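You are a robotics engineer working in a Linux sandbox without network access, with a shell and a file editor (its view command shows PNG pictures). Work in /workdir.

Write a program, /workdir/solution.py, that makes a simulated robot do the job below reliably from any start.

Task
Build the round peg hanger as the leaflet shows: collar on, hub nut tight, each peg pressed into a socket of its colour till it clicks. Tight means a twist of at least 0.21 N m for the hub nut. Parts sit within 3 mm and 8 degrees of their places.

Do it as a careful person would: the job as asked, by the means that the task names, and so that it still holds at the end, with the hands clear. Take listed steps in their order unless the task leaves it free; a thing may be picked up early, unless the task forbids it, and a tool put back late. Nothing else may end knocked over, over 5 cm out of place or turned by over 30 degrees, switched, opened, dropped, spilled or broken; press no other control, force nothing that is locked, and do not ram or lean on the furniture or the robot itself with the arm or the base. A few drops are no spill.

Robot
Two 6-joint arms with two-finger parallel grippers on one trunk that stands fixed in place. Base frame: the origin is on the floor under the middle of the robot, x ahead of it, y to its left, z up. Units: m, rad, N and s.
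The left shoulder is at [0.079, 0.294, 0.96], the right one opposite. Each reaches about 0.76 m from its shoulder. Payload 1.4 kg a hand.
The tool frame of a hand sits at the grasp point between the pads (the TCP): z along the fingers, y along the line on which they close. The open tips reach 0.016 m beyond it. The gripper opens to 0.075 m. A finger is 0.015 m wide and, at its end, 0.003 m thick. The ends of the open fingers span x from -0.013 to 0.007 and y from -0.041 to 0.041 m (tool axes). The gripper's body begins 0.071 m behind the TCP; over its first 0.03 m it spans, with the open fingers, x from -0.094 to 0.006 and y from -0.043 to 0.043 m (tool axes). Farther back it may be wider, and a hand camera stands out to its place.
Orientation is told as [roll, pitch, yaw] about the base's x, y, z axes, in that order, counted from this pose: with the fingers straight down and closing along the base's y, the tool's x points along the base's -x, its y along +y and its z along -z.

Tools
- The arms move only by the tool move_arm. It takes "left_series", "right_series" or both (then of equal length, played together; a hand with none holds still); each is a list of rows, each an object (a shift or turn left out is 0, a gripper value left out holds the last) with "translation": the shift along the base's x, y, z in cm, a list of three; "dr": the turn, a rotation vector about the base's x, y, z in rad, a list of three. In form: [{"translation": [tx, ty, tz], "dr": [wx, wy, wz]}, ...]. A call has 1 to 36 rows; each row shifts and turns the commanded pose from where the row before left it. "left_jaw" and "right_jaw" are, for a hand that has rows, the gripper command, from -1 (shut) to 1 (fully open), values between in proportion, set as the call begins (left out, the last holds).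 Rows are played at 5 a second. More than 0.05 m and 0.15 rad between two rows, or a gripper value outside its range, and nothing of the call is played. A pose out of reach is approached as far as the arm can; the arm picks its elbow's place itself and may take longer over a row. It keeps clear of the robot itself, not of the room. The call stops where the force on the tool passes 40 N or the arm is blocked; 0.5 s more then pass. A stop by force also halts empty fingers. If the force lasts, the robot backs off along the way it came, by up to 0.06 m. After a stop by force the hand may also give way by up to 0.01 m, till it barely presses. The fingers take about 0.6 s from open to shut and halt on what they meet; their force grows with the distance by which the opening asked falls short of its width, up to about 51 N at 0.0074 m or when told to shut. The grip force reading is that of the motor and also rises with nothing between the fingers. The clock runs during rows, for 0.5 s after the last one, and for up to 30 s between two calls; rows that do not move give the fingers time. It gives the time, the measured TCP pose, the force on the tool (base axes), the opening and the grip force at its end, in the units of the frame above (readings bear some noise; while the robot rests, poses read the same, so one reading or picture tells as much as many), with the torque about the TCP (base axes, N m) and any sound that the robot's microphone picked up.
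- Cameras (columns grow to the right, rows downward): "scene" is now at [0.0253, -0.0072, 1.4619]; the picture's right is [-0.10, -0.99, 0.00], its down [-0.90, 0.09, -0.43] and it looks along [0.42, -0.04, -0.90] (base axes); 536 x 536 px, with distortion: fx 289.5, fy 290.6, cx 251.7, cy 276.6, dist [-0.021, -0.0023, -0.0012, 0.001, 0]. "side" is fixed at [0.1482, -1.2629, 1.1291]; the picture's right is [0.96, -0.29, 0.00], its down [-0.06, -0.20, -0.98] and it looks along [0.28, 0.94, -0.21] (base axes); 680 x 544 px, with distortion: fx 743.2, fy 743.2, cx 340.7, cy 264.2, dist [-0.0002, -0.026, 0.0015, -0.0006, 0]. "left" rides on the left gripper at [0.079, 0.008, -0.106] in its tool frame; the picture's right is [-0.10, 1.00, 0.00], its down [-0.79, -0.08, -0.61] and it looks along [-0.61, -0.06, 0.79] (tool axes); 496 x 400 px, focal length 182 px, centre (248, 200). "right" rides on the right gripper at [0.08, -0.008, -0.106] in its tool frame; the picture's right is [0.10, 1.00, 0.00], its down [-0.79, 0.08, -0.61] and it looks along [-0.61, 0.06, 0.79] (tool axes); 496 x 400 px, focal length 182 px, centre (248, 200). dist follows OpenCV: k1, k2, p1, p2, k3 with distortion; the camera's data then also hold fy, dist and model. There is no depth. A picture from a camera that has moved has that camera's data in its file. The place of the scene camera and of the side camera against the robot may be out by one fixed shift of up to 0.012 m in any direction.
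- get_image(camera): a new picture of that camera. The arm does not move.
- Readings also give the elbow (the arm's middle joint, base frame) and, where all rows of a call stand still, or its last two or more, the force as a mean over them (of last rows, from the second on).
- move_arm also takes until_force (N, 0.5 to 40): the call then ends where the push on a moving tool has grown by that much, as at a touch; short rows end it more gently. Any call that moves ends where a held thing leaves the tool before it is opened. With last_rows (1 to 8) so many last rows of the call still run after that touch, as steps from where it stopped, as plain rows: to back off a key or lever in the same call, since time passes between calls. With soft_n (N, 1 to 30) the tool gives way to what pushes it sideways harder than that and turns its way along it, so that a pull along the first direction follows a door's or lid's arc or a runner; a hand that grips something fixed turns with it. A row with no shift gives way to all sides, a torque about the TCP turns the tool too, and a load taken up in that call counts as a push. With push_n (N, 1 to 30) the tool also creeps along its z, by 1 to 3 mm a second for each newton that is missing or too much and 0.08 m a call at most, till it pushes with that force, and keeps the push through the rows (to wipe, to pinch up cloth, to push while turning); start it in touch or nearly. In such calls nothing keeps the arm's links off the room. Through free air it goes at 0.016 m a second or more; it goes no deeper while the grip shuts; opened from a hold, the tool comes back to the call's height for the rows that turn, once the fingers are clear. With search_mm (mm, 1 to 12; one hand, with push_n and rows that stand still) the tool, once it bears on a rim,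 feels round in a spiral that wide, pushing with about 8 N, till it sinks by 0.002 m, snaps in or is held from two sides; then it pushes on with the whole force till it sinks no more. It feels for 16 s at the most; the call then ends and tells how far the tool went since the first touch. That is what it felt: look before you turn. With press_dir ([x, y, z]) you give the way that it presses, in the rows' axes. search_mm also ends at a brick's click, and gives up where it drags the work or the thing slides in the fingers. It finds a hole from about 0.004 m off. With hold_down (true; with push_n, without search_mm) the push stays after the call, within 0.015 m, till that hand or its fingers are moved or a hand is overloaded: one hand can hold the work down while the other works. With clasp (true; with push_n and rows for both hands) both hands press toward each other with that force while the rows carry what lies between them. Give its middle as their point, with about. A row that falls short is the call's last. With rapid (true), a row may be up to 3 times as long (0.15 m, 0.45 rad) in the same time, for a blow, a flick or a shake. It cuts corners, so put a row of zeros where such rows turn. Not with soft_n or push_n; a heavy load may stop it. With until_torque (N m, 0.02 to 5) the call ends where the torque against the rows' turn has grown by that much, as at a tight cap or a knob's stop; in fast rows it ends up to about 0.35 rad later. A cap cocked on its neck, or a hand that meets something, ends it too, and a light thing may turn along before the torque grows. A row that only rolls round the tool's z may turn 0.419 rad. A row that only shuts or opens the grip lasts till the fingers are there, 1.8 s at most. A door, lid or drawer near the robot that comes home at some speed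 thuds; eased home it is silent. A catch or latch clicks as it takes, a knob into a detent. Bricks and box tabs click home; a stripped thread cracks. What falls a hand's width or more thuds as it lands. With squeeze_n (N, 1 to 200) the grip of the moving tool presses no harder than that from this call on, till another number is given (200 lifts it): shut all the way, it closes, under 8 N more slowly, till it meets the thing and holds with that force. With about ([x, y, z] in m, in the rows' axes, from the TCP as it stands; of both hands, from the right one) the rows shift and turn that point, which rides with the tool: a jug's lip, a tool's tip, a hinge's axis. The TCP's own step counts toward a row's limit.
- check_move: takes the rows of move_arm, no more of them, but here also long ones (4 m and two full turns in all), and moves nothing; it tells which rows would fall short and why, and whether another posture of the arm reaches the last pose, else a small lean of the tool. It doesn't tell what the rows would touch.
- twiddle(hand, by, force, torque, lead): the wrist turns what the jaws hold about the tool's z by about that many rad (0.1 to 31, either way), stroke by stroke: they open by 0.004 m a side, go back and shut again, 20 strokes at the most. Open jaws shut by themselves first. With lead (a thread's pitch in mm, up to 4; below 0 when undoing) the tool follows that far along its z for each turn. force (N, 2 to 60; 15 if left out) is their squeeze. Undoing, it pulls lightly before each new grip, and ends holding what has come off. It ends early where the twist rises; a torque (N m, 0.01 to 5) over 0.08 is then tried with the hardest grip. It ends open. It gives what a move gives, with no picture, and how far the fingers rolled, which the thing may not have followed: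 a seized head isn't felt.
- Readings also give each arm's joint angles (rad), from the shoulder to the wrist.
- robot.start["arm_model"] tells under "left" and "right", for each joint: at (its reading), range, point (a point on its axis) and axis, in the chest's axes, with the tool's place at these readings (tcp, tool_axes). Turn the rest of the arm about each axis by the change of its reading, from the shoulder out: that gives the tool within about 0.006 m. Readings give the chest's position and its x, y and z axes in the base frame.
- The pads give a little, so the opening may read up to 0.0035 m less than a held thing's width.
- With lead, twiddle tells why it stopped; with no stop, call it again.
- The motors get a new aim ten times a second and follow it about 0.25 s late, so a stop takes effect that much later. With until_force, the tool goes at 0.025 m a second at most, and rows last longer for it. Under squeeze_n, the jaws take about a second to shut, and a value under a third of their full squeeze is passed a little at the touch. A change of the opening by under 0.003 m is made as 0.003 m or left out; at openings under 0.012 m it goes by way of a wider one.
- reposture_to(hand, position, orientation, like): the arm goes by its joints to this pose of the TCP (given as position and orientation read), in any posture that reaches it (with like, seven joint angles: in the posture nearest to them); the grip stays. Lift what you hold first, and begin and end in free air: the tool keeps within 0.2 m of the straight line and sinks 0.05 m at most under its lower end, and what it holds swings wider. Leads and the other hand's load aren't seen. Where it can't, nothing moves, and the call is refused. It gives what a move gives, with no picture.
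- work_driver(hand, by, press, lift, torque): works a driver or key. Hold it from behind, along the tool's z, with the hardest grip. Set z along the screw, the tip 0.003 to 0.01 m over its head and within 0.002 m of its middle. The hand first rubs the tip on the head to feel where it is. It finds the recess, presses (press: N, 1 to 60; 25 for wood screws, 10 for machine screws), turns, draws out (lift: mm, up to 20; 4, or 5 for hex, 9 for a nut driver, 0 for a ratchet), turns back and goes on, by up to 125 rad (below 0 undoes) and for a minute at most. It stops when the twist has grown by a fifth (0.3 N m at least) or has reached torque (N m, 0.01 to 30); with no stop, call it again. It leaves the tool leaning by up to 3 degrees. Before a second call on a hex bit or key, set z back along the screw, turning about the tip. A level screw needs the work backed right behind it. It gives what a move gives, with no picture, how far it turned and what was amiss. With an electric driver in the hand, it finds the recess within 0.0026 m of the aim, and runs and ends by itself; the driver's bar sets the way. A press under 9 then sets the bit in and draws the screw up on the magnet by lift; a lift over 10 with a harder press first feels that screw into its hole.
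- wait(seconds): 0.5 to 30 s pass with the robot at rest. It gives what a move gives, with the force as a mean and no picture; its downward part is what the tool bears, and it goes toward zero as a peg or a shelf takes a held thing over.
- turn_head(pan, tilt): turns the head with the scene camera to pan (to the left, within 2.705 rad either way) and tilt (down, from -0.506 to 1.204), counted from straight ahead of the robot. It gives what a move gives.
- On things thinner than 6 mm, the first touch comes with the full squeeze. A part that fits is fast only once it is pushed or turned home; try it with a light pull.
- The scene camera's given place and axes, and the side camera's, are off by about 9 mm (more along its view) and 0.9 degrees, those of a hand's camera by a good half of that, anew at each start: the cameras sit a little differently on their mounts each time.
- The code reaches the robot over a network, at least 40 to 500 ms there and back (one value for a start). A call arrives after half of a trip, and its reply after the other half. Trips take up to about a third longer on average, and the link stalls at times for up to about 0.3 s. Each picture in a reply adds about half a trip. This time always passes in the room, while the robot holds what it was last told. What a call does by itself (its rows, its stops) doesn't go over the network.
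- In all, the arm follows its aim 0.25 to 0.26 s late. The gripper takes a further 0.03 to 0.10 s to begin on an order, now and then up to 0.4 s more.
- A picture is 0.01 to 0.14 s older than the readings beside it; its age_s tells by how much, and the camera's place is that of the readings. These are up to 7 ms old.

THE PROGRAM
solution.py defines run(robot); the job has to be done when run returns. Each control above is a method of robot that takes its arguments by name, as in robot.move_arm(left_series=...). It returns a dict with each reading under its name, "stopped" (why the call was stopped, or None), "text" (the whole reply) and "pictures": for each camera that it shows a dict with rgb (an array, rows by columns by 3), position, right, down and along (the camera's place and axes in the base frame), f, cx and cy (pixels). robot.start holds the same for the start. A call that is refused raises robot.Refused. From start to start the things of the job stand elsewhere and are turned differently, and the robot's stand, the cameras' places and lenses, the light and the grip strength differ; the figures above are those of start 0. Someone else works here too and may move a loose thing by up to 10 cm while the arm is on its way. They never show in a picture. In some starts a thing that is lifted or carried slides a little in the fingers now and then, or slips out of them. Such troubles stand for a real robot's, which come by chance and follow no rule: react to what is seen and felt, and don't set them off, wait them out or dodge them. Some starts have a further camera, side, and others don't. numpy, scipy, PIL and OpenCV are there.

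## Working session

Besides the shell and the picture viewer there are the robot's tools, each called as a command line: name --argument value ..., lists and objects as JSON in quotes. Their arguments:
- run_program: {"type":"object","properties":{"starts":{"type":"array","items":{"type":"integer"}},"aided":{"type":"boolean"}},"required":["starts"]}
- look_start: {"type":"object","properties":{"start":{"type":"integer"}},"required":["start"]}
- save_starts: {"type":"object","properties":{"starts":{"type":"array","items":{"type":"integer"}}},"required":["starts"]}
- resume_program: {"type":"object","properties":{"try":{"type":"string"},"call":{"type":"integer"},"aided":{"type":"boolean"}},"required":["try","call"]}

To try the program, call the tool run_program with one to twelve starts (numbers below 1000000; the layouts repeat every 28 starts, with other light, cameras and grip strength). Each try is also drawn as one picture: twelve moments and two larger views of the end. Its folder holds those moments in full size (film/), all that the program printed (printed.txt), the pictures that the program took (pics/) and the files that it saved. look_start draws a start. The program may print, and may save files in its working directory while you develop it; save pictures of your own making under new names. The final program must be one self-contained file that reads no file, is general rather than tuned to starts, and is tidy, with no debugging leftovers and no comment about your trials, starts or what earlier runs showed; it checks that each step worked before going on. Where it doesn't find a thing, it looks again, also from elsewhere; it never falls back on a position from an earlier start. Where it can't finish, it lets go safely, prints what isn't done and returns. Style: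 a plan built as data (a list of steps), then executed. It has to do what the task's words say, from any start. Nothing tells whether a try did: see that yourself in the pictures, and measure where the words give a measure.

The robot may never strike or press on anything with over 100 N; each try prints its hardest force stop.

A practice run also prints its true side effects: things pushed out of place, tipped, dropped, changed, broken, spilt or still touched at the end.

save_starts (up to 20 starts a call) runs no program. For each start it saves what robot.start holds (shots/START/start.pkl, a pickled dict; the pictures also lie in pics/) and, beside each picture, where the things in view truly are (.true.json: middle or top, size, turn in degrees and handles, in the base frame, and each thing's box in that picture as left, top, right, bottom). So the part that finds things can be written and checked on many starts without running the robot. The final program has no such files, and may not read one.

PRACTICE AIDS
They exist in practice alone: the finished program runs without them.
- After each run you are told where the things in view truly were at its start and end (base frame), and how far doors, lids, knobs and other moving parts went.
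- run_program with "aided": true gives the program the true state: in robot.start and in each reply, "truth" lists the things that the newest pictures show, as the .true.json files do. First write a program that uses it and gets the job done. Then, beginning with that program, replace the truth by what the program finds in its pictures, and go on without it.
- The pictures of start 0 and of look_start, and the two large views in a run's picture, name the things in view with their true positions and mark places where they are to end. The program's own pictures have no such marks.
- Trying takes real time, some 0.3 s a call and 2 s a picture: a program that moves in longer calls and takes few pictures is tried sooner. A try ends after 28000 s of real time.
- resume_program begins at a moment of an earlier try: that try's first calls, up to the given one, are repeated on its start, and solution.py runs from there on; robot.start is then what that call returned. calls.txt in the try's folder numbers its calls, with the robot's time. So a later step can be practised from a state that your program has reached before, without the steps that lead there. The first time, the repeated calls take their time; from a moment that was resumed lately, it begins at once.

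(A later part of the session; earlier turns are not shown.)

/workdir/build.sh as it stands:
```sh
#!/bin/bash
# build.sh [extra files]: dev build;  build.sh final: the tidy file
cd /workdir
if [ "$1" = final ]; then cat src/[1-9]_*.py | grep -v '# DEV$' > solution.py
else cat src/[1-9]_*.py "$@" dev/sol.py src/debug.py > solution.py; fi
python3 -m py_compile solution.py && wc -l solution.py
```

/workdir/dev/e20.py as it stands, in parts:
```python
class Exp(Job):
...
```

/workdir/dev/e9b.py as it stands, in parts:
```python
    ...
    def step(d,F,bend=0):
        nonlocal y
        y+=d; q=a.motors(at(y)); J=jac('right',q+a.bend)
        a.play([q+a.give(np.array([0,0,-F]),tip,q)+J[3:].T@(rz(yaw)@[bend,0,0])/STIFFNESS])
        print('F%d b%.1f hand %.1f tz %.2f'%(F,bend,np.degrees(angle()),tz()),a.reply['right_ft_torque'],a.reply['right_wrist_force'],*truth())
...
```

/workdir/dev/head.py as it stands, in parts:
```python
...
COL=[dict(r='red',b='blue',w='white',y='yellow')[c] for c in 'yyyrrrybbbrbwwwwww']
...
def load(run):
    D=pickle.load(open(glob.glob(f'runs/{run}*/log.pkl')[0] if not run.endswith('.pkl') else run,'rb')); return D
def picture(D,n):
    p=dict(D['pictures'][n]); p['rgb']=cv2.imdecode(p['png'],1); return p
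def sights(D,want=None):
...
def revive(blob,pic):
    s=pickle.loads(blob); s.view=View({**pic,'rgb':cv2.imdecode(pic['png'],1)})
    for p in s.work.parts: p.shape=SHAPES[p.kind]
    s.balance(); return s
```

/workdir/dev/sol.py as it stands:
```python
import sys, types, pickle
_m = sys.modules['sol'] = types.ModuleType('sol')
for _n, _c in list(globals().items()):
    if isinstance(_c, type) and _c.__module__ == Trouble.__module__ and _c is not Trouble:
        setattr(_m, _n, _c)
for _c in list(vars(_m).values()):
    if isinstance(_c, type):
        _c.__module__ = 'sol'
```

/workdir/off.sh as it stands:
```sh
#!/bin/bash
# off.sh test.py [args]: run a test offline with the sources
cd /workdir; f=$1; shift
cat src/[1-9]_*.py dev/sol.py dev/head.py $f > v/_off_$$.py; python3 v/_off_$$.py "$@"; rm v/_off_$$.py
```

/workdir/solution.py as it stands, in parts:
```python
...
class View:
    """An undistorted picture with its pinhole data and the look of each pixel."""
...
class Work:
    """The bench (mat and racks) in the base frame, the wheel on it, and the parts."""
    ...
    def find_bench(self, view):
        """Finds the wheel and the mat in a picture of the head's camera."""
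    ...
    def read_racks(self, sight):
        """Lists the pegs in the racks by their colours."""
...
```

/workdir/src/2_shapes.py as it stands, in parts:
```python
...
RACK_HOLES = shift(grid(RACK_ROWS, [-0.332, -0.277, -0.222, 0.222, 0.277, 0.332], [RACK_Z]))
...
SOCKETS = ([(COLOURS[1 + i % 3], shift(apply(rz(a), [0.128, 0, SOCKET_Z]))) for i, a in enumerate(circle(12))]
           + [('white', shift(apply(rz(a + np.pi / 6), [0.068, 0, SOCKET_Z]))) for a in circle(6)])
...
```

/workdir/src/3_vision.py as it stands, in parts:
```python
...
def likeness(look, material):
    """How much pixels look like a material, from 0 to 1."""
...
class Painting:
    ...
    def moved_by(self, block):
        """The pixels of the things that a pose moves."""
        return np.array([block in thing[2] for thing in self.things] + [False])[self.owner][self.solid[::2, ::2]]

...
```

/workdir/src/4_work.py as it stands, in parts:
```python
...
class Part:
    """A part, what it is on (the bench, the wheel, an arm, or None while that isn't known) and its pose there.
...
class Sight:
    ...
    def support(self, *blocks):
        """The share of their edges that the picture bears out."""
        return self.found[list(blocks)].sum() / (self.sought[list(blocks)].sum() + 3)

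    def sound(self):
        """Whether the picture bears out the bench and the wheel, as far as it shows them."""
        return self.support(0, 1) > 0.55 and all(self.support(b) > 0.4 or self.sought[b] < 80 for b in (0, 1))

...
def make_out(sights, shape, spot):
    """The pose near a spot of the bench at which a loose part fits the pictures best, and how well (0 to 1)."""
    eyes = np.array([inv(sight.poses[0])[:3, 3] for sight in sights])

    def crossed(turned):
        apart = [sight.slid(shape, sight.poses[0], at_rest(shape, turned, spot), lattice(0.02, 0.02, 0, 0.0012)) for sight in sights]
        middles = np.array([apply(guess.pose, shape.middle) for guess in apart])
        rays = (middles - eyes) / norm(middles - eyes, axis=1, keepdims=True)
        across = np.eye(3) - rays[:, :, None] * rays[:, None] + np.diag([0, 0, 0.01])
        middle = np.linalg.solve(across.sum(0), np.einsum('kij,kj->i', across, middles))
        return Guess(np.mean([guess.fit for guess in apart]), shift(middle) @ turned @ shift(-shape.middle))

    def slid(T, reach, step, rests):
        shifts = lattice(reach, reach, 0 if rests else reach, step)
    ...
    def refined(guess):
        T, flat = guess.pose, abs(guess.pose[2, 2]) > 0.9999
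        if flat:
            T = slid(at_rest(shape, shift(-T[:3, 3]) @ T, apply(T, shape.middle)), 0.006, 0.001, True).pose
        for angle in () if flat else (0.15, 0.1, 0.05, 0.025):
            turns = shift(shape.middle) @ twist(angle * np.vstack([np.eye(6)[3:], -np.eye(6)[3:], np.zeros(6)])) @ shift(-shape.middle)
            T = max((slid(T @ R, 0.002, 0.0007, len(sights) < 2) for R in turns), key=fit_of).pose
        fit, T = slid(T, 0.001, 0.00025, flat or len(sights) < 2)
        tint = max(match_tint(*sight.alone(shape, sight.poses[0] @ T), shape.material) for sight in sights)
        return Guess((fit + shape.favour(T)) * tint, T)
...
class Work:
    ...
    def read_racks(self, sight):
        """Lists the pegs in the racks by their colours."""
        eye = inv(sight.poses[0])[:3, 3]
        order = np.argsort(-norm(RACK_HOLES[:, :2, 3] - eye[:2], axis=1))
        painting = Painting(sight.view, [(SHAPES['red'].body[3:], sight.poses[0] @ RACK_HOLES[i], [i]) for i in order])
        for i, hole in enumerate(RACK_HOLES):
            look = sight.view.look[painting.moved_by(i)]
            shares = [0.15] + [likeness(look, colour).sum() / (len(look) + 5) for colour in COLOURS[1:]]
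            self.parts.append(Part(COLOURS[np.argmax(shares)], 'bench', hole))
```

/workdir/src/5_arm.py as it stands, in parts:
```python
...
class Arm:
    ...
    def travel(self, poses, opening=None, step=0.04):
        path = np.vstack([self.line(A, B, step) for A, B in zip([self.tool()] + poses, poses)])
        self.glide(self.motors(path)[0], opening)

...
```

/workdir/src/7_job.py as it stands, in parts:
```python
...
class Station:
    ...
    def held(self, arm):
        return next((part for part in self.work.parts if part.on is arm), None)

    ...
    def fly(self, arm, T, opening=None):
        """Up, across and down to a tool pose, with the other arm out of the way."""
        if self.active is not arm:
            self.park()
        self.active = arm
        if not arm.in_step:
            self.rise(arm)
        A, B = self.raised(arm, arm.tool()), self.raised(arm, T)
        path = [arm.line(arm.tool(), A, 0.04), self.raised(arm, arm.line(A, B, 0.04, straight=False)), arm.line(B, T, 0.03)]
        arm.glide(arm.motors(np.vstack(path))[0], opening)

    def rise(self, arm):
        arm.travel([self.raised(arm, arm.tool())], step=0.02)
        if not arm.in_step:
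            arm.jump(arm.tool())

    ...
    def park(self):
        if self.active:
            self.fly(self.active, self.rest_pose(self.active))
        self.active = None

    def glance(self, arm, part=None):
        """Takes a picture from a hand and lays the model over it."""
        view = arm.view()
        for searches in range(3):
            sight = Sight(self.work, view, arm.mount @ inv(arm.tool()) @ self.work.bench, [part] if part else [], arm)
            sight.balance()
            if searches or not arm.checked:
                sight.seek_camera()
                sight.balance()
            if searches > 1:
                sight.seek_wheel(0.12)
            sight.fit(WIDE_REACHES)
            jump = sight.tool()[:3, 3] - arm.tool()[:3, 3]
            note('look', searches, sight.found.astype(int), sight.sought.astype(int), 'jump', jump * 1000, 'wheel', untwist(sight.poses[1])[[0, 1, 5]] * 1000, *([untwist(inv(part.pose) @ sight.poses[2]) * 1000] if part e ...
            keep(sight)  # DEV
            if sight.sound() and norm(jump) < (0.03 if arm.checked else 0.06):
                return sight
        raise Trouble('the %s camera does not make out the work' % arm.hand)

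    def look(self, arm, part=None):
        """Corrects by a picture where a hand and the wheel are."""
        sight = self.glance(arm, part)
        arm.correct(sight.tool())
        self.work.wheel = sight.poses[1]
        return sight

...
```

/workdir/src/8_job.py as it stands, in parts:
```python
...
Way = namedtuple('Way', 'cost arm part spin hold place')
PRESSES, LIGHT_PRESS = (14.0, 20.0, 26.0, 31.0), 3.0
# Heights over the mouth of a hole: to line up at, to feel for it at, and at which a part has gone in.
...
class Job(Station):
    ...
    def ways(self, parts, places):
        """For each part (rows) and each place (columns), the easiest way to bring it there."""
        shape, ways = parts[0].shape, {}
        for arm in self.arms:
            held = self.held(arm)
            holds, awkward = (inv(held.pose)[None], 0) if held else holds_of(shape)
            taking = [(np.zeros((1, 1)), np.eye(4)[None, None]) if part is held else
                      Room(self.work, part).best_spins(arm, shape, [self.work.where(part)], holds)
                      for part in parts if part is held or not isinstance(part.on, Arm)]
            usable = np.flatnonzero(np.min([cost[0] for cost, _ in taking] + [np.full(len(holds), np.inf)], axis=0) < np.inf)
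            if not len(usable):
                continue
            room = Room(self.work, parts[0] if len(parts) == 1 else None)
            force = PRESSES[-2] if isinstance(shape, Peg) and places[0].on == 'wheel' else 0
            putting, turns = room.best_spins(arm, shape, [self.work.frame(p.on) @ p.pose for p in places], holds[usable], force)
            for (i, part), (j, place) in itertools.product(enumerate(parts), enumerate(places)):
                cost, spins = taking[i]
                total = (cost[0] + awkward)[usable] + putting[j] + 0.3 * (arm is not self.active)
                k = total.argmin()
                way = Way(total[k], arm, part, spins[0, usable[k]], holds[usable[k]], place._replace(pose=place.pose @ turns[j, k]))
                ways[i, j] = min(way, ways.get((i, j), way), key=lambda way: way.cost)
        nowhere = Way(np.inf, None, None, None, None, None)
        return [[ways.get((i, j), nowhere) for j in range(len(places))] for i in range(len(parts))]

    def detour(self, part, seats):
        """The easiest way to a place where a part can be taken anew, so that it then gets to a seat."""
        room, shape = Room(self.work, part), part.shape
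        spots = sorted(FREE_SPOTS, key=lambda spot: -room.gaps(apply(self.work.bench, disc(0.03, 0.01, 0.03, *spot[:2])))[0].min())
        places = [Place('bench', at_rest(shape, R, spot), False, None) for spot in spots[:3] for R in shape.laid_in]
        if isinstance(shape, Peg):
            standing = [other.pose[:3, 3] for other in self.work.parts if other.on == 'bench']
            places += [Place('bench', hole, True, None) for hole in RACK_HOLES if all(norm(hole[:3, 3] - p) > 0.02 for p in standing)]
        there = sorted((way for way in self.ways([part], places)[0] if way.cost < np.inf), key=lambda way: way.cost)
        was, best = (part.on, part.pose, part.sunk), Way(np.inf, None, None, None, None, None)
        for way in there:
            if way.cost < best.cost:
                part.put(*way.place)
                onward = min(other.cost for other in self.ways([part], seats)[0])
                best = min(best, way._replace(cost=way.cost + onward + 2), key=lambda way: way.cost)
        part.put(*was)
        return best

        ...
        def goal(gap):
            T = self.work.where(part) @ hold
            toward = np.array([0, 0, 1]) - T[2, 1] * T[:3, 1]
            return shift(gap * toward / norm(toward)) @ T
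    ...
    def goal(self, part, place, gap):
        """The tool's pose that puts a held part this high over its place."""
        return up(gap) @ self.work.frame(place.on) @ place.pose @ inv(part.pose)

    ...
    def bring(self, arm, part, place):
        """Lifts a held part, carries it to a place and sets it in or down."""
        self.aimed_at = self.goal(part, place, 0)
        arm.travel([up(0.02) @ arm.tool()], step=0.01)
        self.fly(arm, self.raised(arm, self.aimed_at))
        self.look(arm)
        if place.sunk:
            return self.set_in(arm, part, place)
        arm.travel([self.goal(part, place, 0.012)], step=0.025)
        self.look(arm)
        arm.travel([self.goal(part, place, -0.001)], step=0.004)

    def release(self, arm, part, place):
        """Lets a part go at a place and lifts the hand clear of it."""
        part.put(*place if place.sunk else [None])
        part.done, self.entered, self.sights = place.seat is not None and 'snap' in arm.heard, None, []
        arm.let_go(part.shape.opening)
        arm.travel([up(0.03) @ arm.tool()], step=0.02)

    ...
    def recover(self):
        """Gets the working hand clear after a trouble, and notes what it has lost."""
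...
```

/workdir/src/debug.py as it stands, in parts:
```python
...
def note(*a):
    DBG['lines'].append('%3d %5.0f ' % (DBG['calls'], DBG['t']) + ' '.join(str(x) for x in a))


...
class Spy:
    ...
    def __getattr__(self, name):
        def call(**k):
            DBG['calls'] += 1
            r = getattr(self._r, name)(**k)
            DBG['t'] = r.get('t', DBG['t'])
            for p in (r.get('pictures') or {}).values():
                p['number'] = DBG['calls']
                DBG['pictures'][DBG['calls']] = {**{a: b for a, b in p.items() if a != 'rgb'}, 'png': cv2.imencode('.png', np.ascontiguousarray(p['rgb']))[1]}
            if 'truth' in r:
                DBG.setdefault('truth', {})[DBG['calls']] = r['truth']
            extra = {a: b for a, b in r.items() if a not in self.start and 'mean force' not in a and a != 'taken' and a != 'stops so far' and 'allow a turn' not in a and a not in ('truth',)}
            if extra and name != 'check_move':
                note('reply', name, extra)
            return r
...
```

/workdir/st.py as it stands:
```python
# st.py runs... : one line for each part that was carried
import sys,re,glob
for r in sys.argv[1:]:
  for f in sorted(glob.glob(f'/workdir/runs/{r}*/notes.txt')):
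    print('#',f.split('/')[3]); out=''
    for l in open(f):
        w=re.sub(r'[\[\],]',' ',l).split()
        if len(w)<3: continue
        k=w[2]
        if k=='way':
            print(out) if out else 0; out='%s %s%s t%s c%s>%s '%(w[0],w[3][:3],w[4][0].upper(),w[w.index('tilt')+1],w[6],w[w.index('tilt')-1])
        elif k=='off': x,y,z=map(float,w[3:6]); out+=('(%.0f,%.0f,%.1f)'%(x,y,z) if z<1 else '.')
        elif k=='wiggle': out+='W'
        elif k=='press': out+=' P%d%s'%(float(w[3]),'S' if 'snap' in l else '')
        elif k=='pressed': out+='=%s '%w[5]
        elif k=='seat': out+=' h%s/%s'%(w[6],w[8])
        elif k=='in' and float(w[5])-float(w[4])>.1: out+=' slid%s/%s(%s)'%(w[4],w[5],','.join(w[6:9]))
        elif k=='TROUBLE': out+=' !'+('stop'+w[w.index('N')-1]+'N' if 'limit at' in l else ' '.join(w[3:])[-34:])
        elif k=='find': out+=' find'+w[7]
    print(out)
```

```bash
cd /workdir && python3 - <<'EOF'
import re
def sub(f,a,b,n=1):
    s=open(f).read(); assert s.count(a)>=1,(f,a); open(f,'w').write(s.replace(a,b) if n==0 else s.replace(a,b,n))
sub('src/debug.py',"{**{a: b for a, b in p.items() if a != 'rgb'}, 'png': cv2.imencode('.png', np.ascontiguousarray(p['rgb']))[1]}","{a: b for a, b in p.items() if a != 'rgb'}")
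sub('dev/head.py',"""    D=pickle.load(open(glob.glob(f'runs/{run}*/log.pkl')[0] if not run.endswith('.pkl') else run,'rb')); return D
def picture(D,n):
    p=dict(D['pictures'][n]); p['rgb']=cv2.imdecode(p['png'],1); return p""","""    f=glob.glob(f'runs/{run}*/log.pkl')[0] if not run.endswith('.pkl') else run
    D=pickle.load(open(f,'rb'))
    fs=sorted((g for g in glob.glob(f[:-7]+'pics/*.png') if '/000_' not in g),key=lambda g:int(g.split('/')[-1].split('_')[0]))
    for k,g in zip(sorted(D.get('pictures',{})),fs[-len(D.get('pictures',{})):]): D['pictures'][k]['file']=g
    return D
def rgb_of(p): return cv2.imdecode(p['png'],1) if 'png' in p else np.array(Image.open(p['file']).convert('RGB'))
def picture(D,n):
    p=dict(D['pictures'][n]); p['rgb']=rgb_of(p); return p""")
sub('dev/head.py',"'rgb':cv2.imdecode(pic['png'],1)}","'rgb':rgb_of(pic)}")

# tolerant look
sub('src/7_job.py','''        """Takes a picture from a hand and lays the model over it."""
        view = arm.view()
''','''        """Takes a picture from a hand and lays the model over it; if that fits badly, it seeks the camera and the wheel anew."""
        view, fair = arm.view(), []
''')
sub('src/7_job.py','''            if sight.sound() and norm(jump) < (0.03 if arm.checked else 0.06):
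                return sight
        raise''','''            if sight.sound(0.55, 0.4) and norm(jump) < (0.03 if arm.checked else 0.06):
                return sight
            fair += [sight] * (sight.sound(0.45, 0.25) and bool(norm(jump) < 0.012))
        if fair:
            return fair[0]
        raise''')
sub('src/4_work.py','''    def sound(self):
        """Whether the picture bears out the bench and the wheel, as far as it shows them."""
        return self.support(0, 1) > 0.55 and all(self.support(b) > 0.4 or self.sought[b] < 80 for b in (0, 1))''','''    def sound(self, both, each):
        """Whether the picture bears out the bench and the wheel, as far as it shows them."""
        return bool(self.support(0, 1) > both) and all(self.support(b) > each or self.sought[b] < 80 for b in (0, 1))''')
sub('src/8_job.py','''        arm.travel([self.goal(part, place, 0.012)], step=0.025)
        self.look(arm)
        arm.travel([self.goal(part, place, -0.001)], step=0.004)''','''        arm.travel([self.goal(part, place, 0.015)], step=0.025)
        self.look(arm)
        arm.travel([self.goal(part, place, -0.001)], step=0.004)''')
# parallel rays
sub('src/4_work.py','''    eyes = np.array([inv(sight.poses[0])[:3, 3] for sight in sights])
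''','''    eyes = np.array([inv(sight.poses[0])[:3, 3] for sight in sights])
    first, last = eyes[[0, -1]] - spot
    one_sided = first @ last > 0.8 * norm(first) * norm(last)
''')
sub('src/4_work.py',"np.diag([0, 0, 0.01])","np.diag([0, 0, 1 if one_sided else 0.01])")
sub('src/4_work.py',"len(sights) < 2","one_sided",0)
# rack colours
s=open('src/4_work.py').read(); i=s.index('        for i, hole in enumerate(RACK_HOLES):')
s=s[:i]+'''        looks = [sight.view.look[painting.moved_by(i)] for i in range(len(RACK_HOLES))]
        shares = [[0 if colour == 'white' else likeness(look, colour).sum() / (len(look) + 5) for colour, _ in SOCKETS] for look in looks]
        self.parts += [Part(SOCKETS[j][0], 'bench', RACK_HOLES[i]) for i, j in zip(*linear_sum_assignment(shares, maximize=True))]
'''
s=s.replace('"""Lists the pegs in the racks by their colours."""','"""Lists the pegs in the racks by their colours; there is one for each socket."""')
open('src/4_work.py','w').write(s)

# giving up safely
s=open('src/8_job.py').read()
s+='''

    def give_up(self):
        """Lays down what a hand still holds, and gets the hands clear."""
        self.recover()
        for arm in self.arms:
            part = self.held(arm)
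            if part:
                way = min(self.ways([part], self.stops(part))[0], key=cost_of)
                if way.cost < np.inf:
                    self.bring(arm, part, way.place)
                    self.release(arm, part, way.place)
        self.park()


'''
s=s.replace('''    def detour(self, part, seats):
        """The easiest way to a place where a part can be taken anew, so that it then gets to a seat."""
        room, shape''','''    def stops(self, part):
        """Free places on the bench for a part."""
        room, shape''')
s=s.replace('''        there = sorted((way for way in self.ways([part], places)[0] if way.cost < np.inf), key=lambda way: way.cost)
        was, best = (part.on, part.pose, part.sunk), Way(np.inf, None, None, None, None, None)
        for way in there:
''','''        return places

    def detour(self, part, seats):
        """The easiest way to a place where a part can be taken anew, so that it then gets to a seat."""
        was, best = (part.on, part.pose, part.sunk), NO_WAY
        for way in sorted(self.ways([part], self.stops(part))[0], key=cost_of):
''')
s=s.replace("key=lambda way: way.cost","key=cost_of")
s=s.replace('''        nowhere = Way(np.inf, None, None, None, None, None)
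''','').replace("ways.get((i, j), nowhere)","ways.get((i, j), NO_WAY)")
s=s.replace("PRESSES, LIGHT_PRESS","NO_WAY, cost_of = Way(np.inf, None, None, None, None, None), attrgetter('cost')\nPRESSES, LIGHT_PRESS",1)
open('src/8_job.py','w').write(s.replace("self.rise(arm)\n\n\n    def give_up","self.rise(arm)\n\n    def give_up"))
EOF
cat > src/9_run.py <<'EOF'
PLAN = ([('finding the work', Job.survey, ()),
         ('collar on', Job.mount, ('collar', 1)),
         ('hub nut on', Job.mount, ('nut', 1)),
         ('hub nut tight', Job.tighten, ())]
        + [('%s peg %d' % (colour, count), Job.mount, (colour, count))
           for colour in COLOURS for count in range(1, 1 + sum(name == colour for name, _ in SOCKETS))]
        + [('hands clear', Job.park, ())])
ATTEMPTS = 6


def attempt(job, name, step, arguments):
    """Does a step, with a fresh start after each trouble. Tells whether it got done."""
    note('==', name)  # DEV
    for tries in range(ATTEMPTS):
        try:
            if tries:
                job.recover()
            step(job, *arguments)
            return True
        except (Trouble, job.robot.Refused) as trouble:
            note('TROUBLE', trouble)  # DEV
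            continue  # DEV
            print('%s: %s' % (name, trouble))
    return False


def run(robot):
    job = Job(robot)
    job = Exp(robot) if "Exp" in globals() else job  # DEV
    for number, entry in enumerate(PLAN):
        if not attempt(job, *entry):
            attempt(job, 'letting go', Job.give_up, ())
            print('Not done: ' + ', '.join(name for name, _, _ in PLAN[number:]))
            return
    print('The hanger is built.')
EOF
tail -22 src/8_job.py; grep -n "def stops" -A22 src/8_job.py; for f in src/[1-8]_*.py; do tail -c 30 $f | xxd | tail -1; done
```

```text
            arm.grip()
            if arm.width < part.shape.widths[0]:
                part.put(None)
                self.sights = []
        if not self.held(arm):
            arm.let_go(max(arm.opening, Ring.opening))
        self.entered = None
        self.rise(arm)

    def give_up(self):
        """Lays down what a hand still holds, and gets the hands clear."""
        self.recover()
        for arm in self.arms:
            part = self.held(arm)
            if part:
                way = min(self.ways([part], self.stops(part))[0], key=cost_of)
                if way.cost < np.inf:
                    self.bring(arm, part, way.place)
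                    self.release(arm, part, way.place)
        self.park()


51:    def stops(self, part):
52-        """Free places on the bench for a part."""
53-        room, shape = Room(self.work, part), part.shape
54-        spots = sorted(FREE_SPOTS, key=lambda spot: -room.gaps(apply(self.work.bench, disc(0.03, 0.01, 0.03, *spot[:2])))[0].min())
55-        places = [Place('bench', at_rest(shape, R, spot), False, None) for spot in spots[:3] for R in shape.laid_in]
56-        if isinstance(shape, Peg):
57-            standing = [other.pose[:3, 3] for other in self.work.parts if other.on == 'bench']
58-            places += [Place('bench', hole, True, None) for hole in RACK_HOLES if all(norm(hole[:3, 3] - p) > 0.02 for p in standing)]
59-        return places
60-
61-    def detour(self, part, seats):
62-        """The easiest way to a place where a part can be taken anew, so that it then gets to a seat."""
63-        was, best = (part.on, part.pose, part.sunk), NO_WAY
64-        for way in sorted(self.ways([part], self.stops(part))[0], key=cost_of):
65-            if way.cost < best.cost:
66-                part.put(*way.place)
67-                onward = min(other.cost for other in self.ways([part], seats)[0])
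68-                best = min(best, way._replace(cost=way.cost + onward + 2), key=cost_of)
69-        part.put(*was)
70-        return best
71-
72-    def choose(self, kind):
73-        """The next part of a kind and its way. One that is under way or loose comes first, and far seats before near ones."""bash: xxd: command not found
bash: xxd: command not found
bash: xxd: command not found
bash: xxd: command not found
bash: xxd: command not found
bash: xxd: command not found
bash: xxd: command not found
bash: xxd: command not found
```

```bash
cd /workdir && cat > v/c2.py <<'EOF'
for f in sorted(glob.glob('runs/0[12][890]*/pics/004_scene.png')):
    p=json.load(open(f[:-3]+'json')); p['rgb']=np.array(Image.open(f).convert('RGB'))
    if 'f' not in p: print(p.keys()); break
    w=Work(); s=w.find_bench(View(p)); w.read_racks(s); print(f[5:17],[q.kind for q in w.parts[2:]]==COL,end='; ')
EOF
./off.sh v/c2.py; ./build.sh final; python3 -m pyflakes solution.py 2>/dev/null | head; ./build.sh
```

```text
018_start57/ True; 018_start69/ True; 019_start100 True; 019_start101 True; 019_start102 True; 019_start103 True; 019_start106 True; 019_start108 True; 019_start111 True; 020_start115 True; 020_start129 True; 020_start132 True; 1655 solution.py
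1775 solution.py
```

run_program --starts '[119,121,133,126,137,112,116,117]' --aided true

```text
start 119: the program ran to its end; ended at 1059 s after 713 calls; force stops 1, the hardest at 40 N; side effects: none; picture: runs/021_start119/film.png
truly, at the start (base frame, m): hub collar middle [0.278, 0.168, 0.756], turned -90.0 degrees; hub nut middle [0.527, -0.396, 0.754], turned -3.0 degrees; hanger peg middle [0.315, 0.222, 0.785], turned -90.0 degrees; hanger peg middle [0.315, -0.277, 0.785], turned -90.0 degrees; hanger peg middle [0.395, 0.332, 0.785], turned -90.0 degrees; hanger peg middle [0.315, 0.277, 0.785], turned -90.0 degrees; hanger peg middle [0.315, -0.332, 0.785], turned -90.0 degrees; hanger peg middle [0.395, 0.222, 0.785], turned -90.0 degrees; hanger peg middle [0.315, 0.332, 0.785], turned -90.0 degrees; hanger peg middle [0.315, -0.222, 0.785], turned -90.0 degrees; hanger peg middle [0.395, -0.277, 0.785], turned -90.0 degrees; hanger peg middle [0.395, 0.277, 0.785], turned -90.0 degrees; hanger peg middle [0.395, -0.332, 0.785], turned -90.0 degrees; hanger peg middle [0.395, -0.222, 0.785], turned -90.0 degrees; large hanger peg middle [0.475, 0.222, 0.792], turned -90.0 degrees; large hanger peg middle [0.475, 0.277, 0.792], turned -90.0 degrees
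truly, at the end (base frame, m): hub collar middle [0.389, 0.004, 0.768], turned 62.0 degrees; hub nut middle [0.389, 0.005, 0.784], turned -4.0 degrees; hanger peg middle [0.517, 0.008, 0.789], turned -89.0 degrees; hanger peg middle [0.28, -0.062, 0.789], turned -89.0 degrees; hanger peg middle [0.277, 0.066, 0.789], turned -89.0 degrees; hanger peg middle [0.387, 0.133, 0.789], turned -88.0 degrees; hanger peg middle [0.323, 0.114, 0.789], turned -88.0 degrees; hanger peg middle [0.451, 0.117, 0.789], turned -89.0 degrees; hanger peg middle [0.262, 0.002, 0.789], turned -89.0 degrees; hanger peg middle [0.456, -0.105, 0.789], turned -89.0 degrees; hanger peg middle [0.502, -0.057, 0.789], turned -88.0 degrees; hanger peg middle [0.392, -0.123, 0.789], turned -89.0 degrees; hanger peg middle [0.499, 0.071, 0.789], turned -89.0 degrees; hanger peg middle [0.328, -0.108, 0.789], turned -89.0 degrees; large hanger peg middle [0.448, 0.04, 0.797], turned -88.0 degrees; large hanger peg middle [0.33, 0.034, 0.797], turned -88.0 degrees
The hanger is built.
calls 713 sim s 1058.7 real s 2215

start 121: the program ran to its end; ended at 1304 s after 1042 calls; force stops 0; side effects: none; picture: runs/021_start121/film.png
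truly, at the start (base frame, m): hub collar middle [0.574, 0.171, 0.756], turned -157.0 degrees; hub nut middle [0.32, -0.296, 0.754], turned -92.0 degrees; hanger peg middle [0.415, 0.222, 0.785], turned -90.0 degrees; hanger peg middle [0.415, -0.277, 0.785], turned -90.0 degrees; hanger peg middle [0.495, 0.332, 0.785], turned -90.0 degrees; hanger peg middle [0.415, 0.277, 0.785], turned -90.0 degrees; hanger peg middle [0.415, -0.332, 0.785], turned -90.0 degrees; hanger peg middle [0.495, 0.222, 0.785], turned -90.0 degrees; hanger peg middle [0.415, 0.332, 0.785], turned -90.0 degrees; hanger peg middle [0.415, -0.222, 0.785], turned -90.0 degrees; hanger peg middle [0.495, -0.277, 0.785], turned -90.0 degrees; hanger peg middle [0.495, 0.277, 0.785], turned -90.0 degrees; hanger peg middle [0.495, -0.332, 0.785], turned -90.0 degrees; hanger peg middle [0.495, -0.222, 0.785], turned -90.0 degrees; large hanger peg middle [0.575, 0.222, 0.792], turned -90.0 degrees; large hanger peg middle [0.575, 0.277, 0.792], turned -90.0 degrees
truly, at the end (base frame, m): hub collar middle [0.473, -0.012, 0.768], turned 115.0 degrees; hub nut middle [0.473, -0.012, 0.784], turned -78.0 degrees; hanger peg middle [0.474, 0.116, 0.789], turned -90.0 degrees; hanger peg middle [0.537, -0.124, 0.789], turned -90.0 degrees; hanger peg middle [0.538, 0.098, 0.789], turned -90.0 degrees; hanger peg middle [0.345, -0.012, 0.789], turned -90.0 degrees; hanger peg middle [0.362, -0.076, 0.789], turned -91.0 degrees; hanger peg middle [0.362, 0.052, 0.789], turned -90.0 degrees; hanger peg middle [0.473, -0.14, 0.789], turned -90.0 degrees; hanger peg middle [0.584, 0.051, 0.789], turned -89.0 degrees; hanger peg middle [0.584, -0.077, 0.789], turned -90.0 degrees; hanger peg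 middle [0.601, -0.013, 0.789], turned -89.0 degrees; hanger peg middle [0.41, 0.099, 0.789], turned -90.0 degrees; hanger peg middle [0.409, -0.123, 0.789], turned -90.0 degrees; large hanger peg middle [0.473, 0.056, 0.797], turned -91.0 degrees; large hanger peg middle [0.414, -0.046, 0.797], turned -90.0 degrees
The hanger is built.
calls 1042 sim s 1303.6 real s 2844

start 133: the program ran to its end; ended at 221 s after 97 calls; force stops 0; side effects: none; picture: runs/021_start133/film.png
truly, at the start (base frame, m): hub collar middle [0.228, 0.018, 0.756], turned -90.0 degrees; hub nut middle [0.181, -0.353, 0.752], turned -88.0 degrees; hanger peg middle [0.265, 0.072, 0.785], turned -90.0 degrees; hanger peg middle [0.265, -0.427, 0.785], turned -90.0 degrees; hanger peg middle [0.345, 0.182, 0.785], turned -90.0 degrees; hanger peg middle [0.265, 0.127, 0.785], turned -90.0 degrees; hanger peg middle [0.265, -0.482, 0.785], turned -90.0 degrees; hanger peg middle [0.345, 0.072, 0.785], turned -90.0 degrees; hanger peg middle [0.265, 0.182, 0.785], turned -90.0 degrees; hanger peg middle [0.265, -0.372, 0.785], turned -90.0 degrees; hanger peg middle [0.345, -0.427, 0.785], turned -90.0 degrees; hanger peg middle [0.345, 0.127, 0.785], turned -90.0 degrees; hanger peg middle [0.345, -0.482, 0.785], turned -90.0 degrees; hanger peg middle [0.345, -0.372, 0.785], turned -90.0 degrees; large hanger peg middle [0.425, 0.072, 0.792], turned -90.0 degrees; large hanger peg middle [0.425, 0.127, 0.792], turned -90.0 degrees
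truly, at the end (base frame, m): hub collar middle [0.34, -0.149, 0.768], turned 46.0 degrees; hub nut middle [0.181, -0.353, 0.752], turned -88.0 degrees; hanger peg middle [0.265, 0.072, 0.785], turned -90.0 degrees; hanger peg middle [0.265, -0.427, 0.785], turned -90.0 degrees; hanger peg middle [0.345, 0.182, 0.785], turned -90.0 degrees; hanger peg middle [0.265, 0.127, 0.785], turned -90.0 degrees; hanger peg middle [0.265, -0.482, 0.785], turned -90.0 degrees; hanger peg middle [0.345, 0.072, 0.785], turned -90.0 degrees; hanger peg middle [0.265, 0.182, 0.785], turned -90.0 degrees; hanger peg middle [0.265, -0.372, 0.785], turned -90.0 degrees; hanger peg middle [0.345, -0.427, 0.785], turned -90.0 degrees; hanger peg middle [0.345, 0.127, 0.785], turned -90.0 degrees; hanger peg middle [0.345, -0.482, 0.785], turned -90.0 degrees; hanger peg middle [0.345, -0.372, 0.785], turned -90.0 degrees; large hanger peg middle [0.425, 0.072, 0.792], turned -90.0 degrees; large hanger peg middle [0.425, 0.127, 0.792], turned -90.0 degrees
Not done: hub nut on, hub nut tight, white peg 1, white peg 2, white peg 3, white peg 4, white peg 5, white peg 6, red peg 1, red peg 2, red peg 3, red peg 4, yellow peg 1, yellow peg 2, yellow peg 3, yellow peg 4, blue peg 1, blue peg 2, blue peg 3, blue peg 4, hands clear
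calls 97 sim s 220.4 real s 230

start 126: the program ran to its end; ended at 1455 s after 1154 calls; force stops 2, the hardest at 40 N; side effects: hanger peg14 is still touched; picture: runs/021_start126/film.png
truly, at the start (base frame, m): hub collar middle [0.215, 0.125, 0.756], turned 95.0 degrees; hub nut middle [0.288, -0.439, 0.752], turned -163.0 degrees; hanger peg middle [0.265, 0.172, 0.785], turned -90.0 degrees; hanger peg middle [0.265, -0.327, 0.785], turned -90.0 degrees; hanger peg middle [0.345, 0.282, 0.785], turned -90.0 degrees; hanger peg middle [0.265, 0.227, 0.785], turned -90.0 degrees; hanger peg middle [0.265, -0.382, 0.785], turned -90.0 degrees; hanger peg middle [0.345, 0.172, 0.785], turned -90.0 degrees; hanger peg middle [0.265, 0.282, 0.785], turned -90.0 degrees; hanger peg middle [0.265, -0.272, 0.785], turned -90.0 degrees; hanger peg middle [0.345, -0.327, 0.785], turned -90.0 degrees; hanger peg middle [0.345, 0.227, 0.785], turned -90.0 degrees; hanger peg middle [0.345, -0.382, 0.785], turned -90.0 degrees; hanger peg middle [0.345, -0.272, 0.785], turned -90.0 degrees; large hanger peg middle [0.425, 0.172, 0.792], turned -90.0 degrees; large hanger peg middle [0.425, 0.227, 0.792], turned -90.0 degrees
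truly, at the end (base frame, m): hub collar middle [0.306, -0.082, 0.768], turned 158.0 degrees; hub nut middle [0.306, -0.083, 0.784], turned -122.0 degrees; hanger peg middle [0.269, 0.172, 0.785], turned -90.0 degrees; hanger peg middle [0.267, -0.327, 0.785], turned -90.0 degrees; hanger peg middle [0.349, 0.282, 0.785], turned -90.0 degrees; hanger peg middle [0.269, 0.227, 0.785], turned -90.0 degrees; hanger peg middle [0.267, -0.382, 0.785], turned -90.0 degrees; hanger peg middle [0.349, 0.172, 0.785], turned -90.0 degrees; hanger peg middle [0.269, 0.282, 0.785], turned -90.0 degrees; hanger peg middle [0.303, -0.257, 0.756], turned -128.0 degrees; hanger peg middle [0.347, -0.327, 0.785], turned -90.0 degrees; hanger peg middle [0.349, 0.227, 0.785], turned -90.0 degrees; hanger peg middle [0.347, -0.382, 0.785], turned -90.0 degrees; hanger peg middle [0.347, -0.272, 0.785], turned -90.0 degrees; large hanger peg middle [0.429, 0.172, 0.792], turned -90.0 degrees; large hanger peg middle [0.435, 0.225, 0.793], turned -89.0 degrees
Not done: white peg 2, white peg 3, white peg 4, white peg 5, white peg 6, red peg 1, red peg 2, red peg 3, red peg 4, yellow peg 1, yellow peg 2, yellow peg 3, yellow peg 4, blue peg 1, blue peg 2, blue peg 3, blue peg 4, hands clear
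calls 1154 sim s 1454.6 real s 5178

start 137: the program ran to its end; ended at 1317 s after 811 calls; force stops 0; side effects: none; picture: runs/021_start137/film.png
truly, at the start (base frame, m): hub collar middle [0.278, 0.018, 0.756], turned -90.0 degrees; hub nut middle [0.229, -0.327, 0.751], turned -77.0 degrees; hanger peg middle [0.315, 0.072, 0.785], turned -90.0 degrees; hanger peg middle [0.315, -0.427, 0.785], turned -90.0 degrees; hanger peg middle [0.395, 0.182, 0.785], turned -90.0 degrees; hanger peg middle [0.315, 0.127, 0.785], turned -90.0 degrees; hanger peg middle [0.315, -0.482, 0.785], turned -90.0 degrees; hanger peg middle [0.395, 0.072, 0.785], turned -90.0 degrees; hanger peg middle [0.315, 0.182, 0.785], turned -90.0 degrees; hanger peg middle [0.315, -0.372, 0.785], turned -90.0 degrees; hanger peg middle [0.395, -0.427, 0.785], turned -90.0 degrees; hanger peg middle [0.395, 0.127, 0.785], turned -90.0 degrees; hanger peg middle [0.395, -0.482, 0.785], turned -90.0 degrees; hanger peg middle [0.395, -0.372, 0.785], turned -90.0 degrees; large hanger peg middle [0.475, 0.072, 0.792], turned -90.0 degrees; large hanger peg middle [0.475, 0.127, 0.792], turned -90.0 degrees
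truly, at the end (base frame, m): hub collar middle [0.384, -0.158, 0.768], turned -12.0 degrees; hub nut middle [0.385, -0.157, 0.784], turned 20.0 degrees; hanger peg middle [0.257, -0.164, 0.789], turned -88.0 degrees; hanger peg middle [0.277, -0.227, 0.789], turned -87.0 degrees; hanger peg middle [0.443, -0.043, 0.789], turned -86.0 degrees; hanger peg middle [0.391, -0.285, 0.789], turned -87.0 degrees; hanger peg middle [0.454, -0.265, 0.789], turned -88.0 degrees; hanger peg middle [0.499, -0.216, 0.789], turned -87.0 degrees; hanger peg middle [0.378, -0.03, 0.789], turned -87.0 degrees; hanger peg middle [0.315, -0.05, 0.79], turned -87.0 degrees; hanger peg middle [0.326, -0.271, 0.789], turned -88.0 degrees; hanger peg middle [0.513, -0.151, 0.789], turned -88.0 degrees; hanger peg middle [0.492, -0.088, 0.789], turned -87.0 degrees; hanger peg middle [0.271, -0.099, 0.789], turned -87.0 degrees; large hanger peg middle [0.445, -0.188, 0.797], turned -88.0 degrees; large hanger peg middle [0.381, -0.089, 0.797], turned -87.0 degrees
The hanger is built.
calls 811 sim s 1316.8 real s 2852

start 112: the program ran to its end; ended at 1178 s after 918 calls; force stops 0; side effects: none; picture: runs/021_start112/film.png
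truly, at the start (base frame, m): hub collar middle [0.459, 0.07, 0.756], turned 108.0 degrees; hub nut middle [0.595, -0.477, 0.756], turned 36.0 degrees; hanger peg middle [0.465, 0.122, 0.785], turned -90.0 degrees; hanger peg middle [0.465, -0.377, 0.785], turned -90.0 degrees; hanger peg middle [0.545, 0.232, 0.785], turned -90.0 degrees; hanger peg middle [0.465, 0.177, 0.785], turned -90.0 degrees; hanger peg middle [0.465, -0.432, 0.785], turned -90.0 degrees; hanger peg middle [0.545, 0.122, 0.785], turned -90.0 degrees; hanger peg middle [0.465, 0.232, 0.785], turned -90.0 degrees; hanger peg middle [0.465, -0.322, 0.785], turned -90.0 degrees; hanger peg middle [0.545, -0.377, 0.785], turned -90.0 degrees; hanger peg middle [0.545, 0.177, 0.785], turned -90.0 degrees; hanger peg middle [0.545, -0.432, 0.785], turned -90.0 degrees; hanger peg middle [0.545, -0.322, 0.785], turned -90.0 degrees; large hanger peg middle [0.625, 0.122, 0.792], turned -90.0 degrees; large hanger peg middle [0.625, 0.177, 0.792], turned -90.0 degrees
truly, at the end (base frame, m): hub collar middle [0.558, -0.037, 0.768], turned 78.0 degrees; hub nut middle [0.558, -0.037, 0.784], turned 64.0 degrees; hanger peg middle [0.686, -0.036, 0.789], turned -88.0 degrees; hanger peg middle [0.466, -0.377, 0.785], turned -90.0 degrees; hanger peg middle [0.546, 0.232, 0.785], turned -90.0 degrees; hanger peg middle [0.558, 0.091, 0.79], turned -89.0 degrees; hanger peg middle [0.466, -0.432, 0.785], turned -90.0 degrees; hanger peg middle [0.546, 0.122, 0.785], turned -91.0 degrees; hanger peg middle [0.558, -0.165, 0.789], turned -90.0 degrees; hanger peg middle [0.466, -0.322, 0.785], turned -90.0 degrees; hanger peg middle [0.546, -0.377, 0.785], turned -90.0 degrees; hanger peg middle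 [0.43, -0.037, 0.789], turned -89.0 degrees; hanger peg middle [0.511, 0.068, 0.766], turned -100.0 degrees; hanger peg middle [0.546, -0.322, 0.785], turned -90.0 degrees; large hanger peg middle [0.499, -0.071, 0.797], turned -89.0 degrees; large hanger peg middle [0.558, 0.031, 0.797], turned -92.0 degrees
Not done: yellow peg 1, yellow peg 2, yellow peg 3, yellow peg 4, blue peg 1, blue peg 2, blue peg 3, blue peg 4, hands clear
calls 918 sim s 1177.6 real s 2587

start 116: the program ran to its end; ended at 1423 s after 862 calls; force stops 0; side effects: none; picture: runs/021_start116/film.png
truly, at the start (base frame, m): hub collar middle [0.428, 0.168, 0.756], turned -90.0 degrees; hub nut middle [0.42, -0.286, 0.756], turned -115.0 degrees; hanger peg middle [0.465, 0.222, 0.785], turned -90.0 degrees; hanger peg middle [0.465, -0.277, 0.785], turned -90.0 degrees; hanger peg middle [0.545, 0.332, 0.785], turned -90.0 degrees; hanger peg middle [0.465, 0.277, 0.785], turned -90.0 degrees; hanger peg middle [0.465, -0.332, 0.785], turned -90.0 degrees; hanger peg middle [0.545, 0.222, 0.785], turned -90.0 degrees; hanger peg middle [0.465, 0.332, 0.785], turned -90.0 degrees; hanger peg middle [0.465, -0.222, 0.785], turned -90.0 degrees; hanger peg middle [0.545, -0.277, 0.785], turned -90.0 degrees; hanger peg middle [0.545, 0.277, 0.785], turned -90.0 degrees; hanger peg middle [0.545, -0.332, 0.785], turned -90.0 degrees; hanger peg middle [0.545, -0.222, 0.785], turned -90.0 degrees; large hanger peg middle [0.625, 0.222, 0.792], turned -90.0 degrees; large hanger peg middle [0.625, 0.277, 0.792], turned -90.0 degrees
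truly, at the end (base frame, m): hub collar middle [0.525, -0.003, 0.768], turned 110.0 degrees; hub nut middle [0.524, -0.002, 0.784], turned -91.0 degrees; hanger peg middle [0.534, 0.126, 0.789], turned -94.0 degrees; hanger peg middle [0.581, -0.117, 0.789], turned -94.0 degrees; hanger peg middle [0.418, 0.069, 0.789], turned -94.0 degrees; hanger peg middle [0.397, 0.007, 0.789], turned -94.0 degrees; hanger peg middle [0.409, -0.058, 0.789], turned -95.0 degrees; hanger peg middle [0.596, 0.104, 0.789], turned -95.0 degrees; hanger peg middle [0.515, -0.13, 0.789], turned -92.0 degrees; hanger peg middle [0.468, 0.113, 0.789], turned -94.0 degrees; hanger peg middle [0.453, -0.108, 0.789], turned -94.0 degrees; hanger peg middle [0.652, -0.011, 0.789], turned -94.0 degrees; hanger peg middle [0.64, 0.054, 0.789], turned -94.0 degrees; hanger peg middle [0.627, -0.073, 0.793], turned -92.0 degrees; large hanger peg middle [0.529, 0.066, 0.797], turned -94.0 degrees; large hanger peg middle [0.463, -0.032, 0.797], turned -94.0 degrees
The hanger is built.
calls 862 sim s 1423.2 real s 2895

start 117: the program ran to its end; ended at 1028 s after 755 calls; force stops 1, the hardest at 40 N; side effects: none; picture: runs/021_start117/film.png
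truly, at the start (base frame, m): hub collar middle [0.271, 0.072, 0.756], turned -21.0 degrees; hub nut middle [0.4, -0.576, 0.748], turned 23.0 degrees; hanger peg middle [0.315, 0.072, 0.785], turned -90.0 degrees; hanger peg middle [0.315, -0.427, 0.785], turned -90.0 degrees; hanger peg middle [0.395, 0.182, 0.785], turned -90.0 degrees; hanger peg middle [0.315, 0.127, 0.785], turned -90.0 degrees; hanger peg middle [0.315, -0.482, 0.785], turned -90.0 degrees; hanger peg middle [0.395, 0.072, 0.785], turned -90.0 degrees; hanger peg middle [0.315, 0.182, 0.785], turned -90.0 degrees; hanger peg middle [0.315, -0.372, 0.785], turned -90.0 degrees; hanger peg middle [0.395, -0.427, 0.785], turned -90.0 degrees; hanger peg middle [0.395, 0.127, 0.785], turned -90.0 degrees; hanger peg middle [0.395, -0.482, 0.785], turned -90.0 degrees; hanger peg middle [0.395, -0.372, 0.785], turned -90.0 degrees; large hanger peg middle [0.475, 0.072, 0.792], turned -90.0 degrees; large hanger peg middle [0.475, 0.127, 0.792], turned -90.0 degrees
truly, at the end (base frame, m): hub collar middle [0.386, -0.153, 0.768], turned 9.0 degrees; hub nut middle [0.387, -0.153, 0.784], turned 129.0 degrees; hanger peg middle [0.259, -0.152, 0.789], turned -91.0 degrees; hanger peg middle [0.45, -0.265, 0.789], turned -91.0 degrees; hanger peg middle [0.452, -0.043, 0.789], turned -90.0 degrees; hanger peg middle [0.385, -0.281, 0.789], turned -90.0 degrees; hanger peg middle [0.498, -0.09, 0.789], turned -90.0 degrees; hanger peg middle [0.497, -0.218, 0.789], turned -91.0 degrees; hanger peg middle [0.388, -0.025, 0.789], turned -89.0 degrees; hanger peg middle [0.324, -0.042, 0.789], turned -90.0 degrees; hanger peg middle [0.322, -0.263, 0.789], turned -91.0 degrees; hanger peg middle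 [0.515, -0.155, 0.789], turned -90.0 degrees; hanger peg middle [0.275, -0.216, 0.789], turned -91.0 degrees; hanger peg middle [0.276, -0.089, 0.789], turned -90.0 degrees; large hanger peg middle [0.445, -0.188, 0.797], turned -91.0 degrees; large hanger peg middle [0.387, -0.085, 0.797], turned -90.0 degrees
The hanger is built.
calls 755 sim s 1027.7 real s 2192
```

```bash
cd /workdir
python3 st.py 021_start116 021_start112 | cut -c1-260
```

```text
# 021_start116
 find0.87
13 colL t30 c1.9>0 ..(5,-4,0.2)W(2,-1,-0.4)W(0,1,-7.9) P3(1,0,-32.1)=-0.6  h-0.4/0.54 find0.93
48 nutR t30 c1.1>1 ..(5,-0,0.2)W(3,1,-0.3)W(2,0,-1.7)...(1,0,-8.6) P3(1,0,-8.6)=-0.1  h1.0/0.52
302 whiR t40 c0.5>19 ....(1,1,-2.1) P14S h2.8/0.44
330 whiL t40 c0.5>14 ....(-0,1,-2.2) P14(-0,1,-4.7)=5.3  P20S h1.6/0.44
362 whiL t30 c0.1>15 ..(0,0,-2.5) P14S h3.6/0.36
387 whiR t30 c0.4>18 ..(0,0,-0.8) P14(0,-0,-2.1)=7.9 ...(-0,-1,0.5).W(2,0,-0.4) P14S h0.8/0.49
431 whiR t30 c0.1>16 .(2,1,-0.9) P14S h0.8/0.53
455 whiL t30 c0.4>17  slid0.32/0.48(0.8,-9.,15.)(-4,5,-0.5)(-1,1,-0.1).(0,0,-1.6) P14(-0,2,-6.1)=3.9  P20S h1.2/0.53
486 redL t50 c1.7>2 ..(1,-1,-0.8) P14S h0.4/0.73
511 redL t20 c0.0>5 .(1,-0,-1.8) P14S h1.2/0.76
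533 redL t55 c0.7>11 .(1,-0,-0.8) P14S h0.4/0.72
556 redL t20 c0.0>8 ...(1,-0,0.9) P14S h3.2/0.76
583 yelR t65 c9.2>None ....(4,-0,-9.9) P3(3,-0,-9.7)=0.3 
612 yelL t40 c1.4>3 (1,2,0.1)(1,2,0.1)(1,1,0.3).(1,-2,-0.2) P14(0,0,-5.5)=4.5  P20S h0.4/0.76
645 yelR t35 c0.4>12 .(1,1,-1.5) P14S h1.2/0.75
667 yelR t40 c0.2>6 .(1,-0,-1.5) P14S h0.4/0.70
688 yelR t20 c0.0>9 .(2,-0,-2.1) P14(2,-0,-5.7)=4.3  P20S h1.6/0.75
712 bluR t40 c1.2>13  slid0.63/0.76(-5.4,9.3,20.)..(6,2,0.6)W(4,0,0.6) P14(5,1,0.6)=10.6  slid0.57/0.72(-7.,10.3,95.)....(2,0,-1.8)W(3,0,-1.8) P14(4,0,-1.7)=8.3 ....(-0,1,-2.2)W(4,1,-4.5) P14(5,1,-8.5)=1.5  ! camera does not make out the work h0.0/0.42
779 bluL t30 c0.4>4 ..(1,0,-1.4) P14S h1.2/0.79
806 bluR t20 c0.3>10 ..(0,-0,-1.8) P14S h-0.8/0.62
833 bluL t20 c0.3>7 (-3,0,0.8)(0,-0,0.4)(1,-0,-1.6) P14(1,0,-2.4)=7.6  P20S h1.2/0.65
# 021_start112
 find0.86
13 colR t25 c2.2>0 ...(1,0,-5.1) P3(1,0,-31.6)=-0.1  h-0.8/0.57 find0.86
59 nutR t45 c1.2>1 ..(1,3,-4.2) P3(2,4,-8.1)=0.4  h-0.2/0.68 !the fingers missed the nut
359 whiR t35 c0.4>19 .(1,1,-0.8) P14S h1.6/0.66
383 whiR t40 c0.2>14 ..(1,1,-0.4) P14(2,0,-2.1)=7.9 ....(2,0,-2.1)W(3,1,-1.4) P14S h2.8/0.47
424 whiR t35 c0.1>18 .(1,-0,-1.5) P14S h2.0/0.56
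448 whiL t35 c0.5>15 .(2,0,-0.1) P14S h2.8/0.53
472 whiL t35 c0.1>16 (-2,2,-0.9)..(1,-0,-0.9) P14S h2.0/0.53
498 whiL t45 c0.4>17  slid0.14/0.29(10.,7.5,-900.)..(1,-2,-0.3)W(1,-2,-0.4) P14S h7.2/0.39
524 redR t50 c1.3>2 ..(1,-0,-1.5) P14S h3.2/0.75
551 redR t55 c0.7>11 (-3,-1,0.3)..(6,1,0.7)W(6,0,0.7)..(1,-0,-0.6)W(1,0,-0.5) P14(1,-0,-1.3)=8.7 ..(5,3,0.6)W(6,-3,0.5)..(3,-0,-1.0)W(4,0,-0.8) P14(4,0,-1.0)=9. ..(3,1,0.4)W(2,-1,0.3) P14(3,-0,0.2)=10.2 ..(5,1,-1.2)W(5,-0,-1.3) P14(6,-0,-6.0)=4.  !the red part
639 redR t54 c0.0>5 (5,-10,-2.5)(5,-10,0.8)...W(2,0,0.2) P14(1,1,-0.6)=9.4 (-0,-1,0.8).(2,1,0.3)W(2,2,0.6) P14(1,2,-0.1)=9.9 ....(-0,0,0.1)W(0,1,0.7) P14(0,1,0.6)=10.6 .(3,2,-0.2)W(4,2,0.2) P14S h1.6/0.74
702 redL t65 c6.0>11 ....(0,-1,0.1) P14S h0.8/0.81
730 redL t20 c0.0>8 ...(3,-2,0.2)W(1,-2,-1.0) P14S h2.4/0.79
760 yelR t45 c9.6>None .(4,5,-0.8)W(2,4,-0.9)W(1,4,-1.0)....(5,4,-1.3)W(4,4,-1.3)W(1,7,-1.5) slid0.30/0.48(2.5,-10.9,5.)...(0,-0,-2.3)W(2,-2,-12.1) P3(-0,-2,-9.4)=0.6 
815 yelL t50 c7.2>3 (-2,2,0.7)(1,-0,-0.0)(2,-0,-0.2)(0,0,0.1)(7,-1,-1.4)W(3,-2,-0.2) P14(8,-1,-1.4)=8.6  slid0.05/0.31(-12.8,-13.2,-765.)..(8,-2,-3.0). ! camera does not make out the work
860 yelL t53 c0.0>6  slid0.41/0.52(-2.7,9.5,-505.)..(-0,-0,-6.6) P14(-0,0,-10.3)=-0.3  h-0.8/0.16 find0.56 find0.47 find0.41 find0.40 find0.36 find0.33 find0.35 find0.35 find0.47 find0.42 ! bring the yellow part to its seat ! bring the yellow part to its seat 
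```

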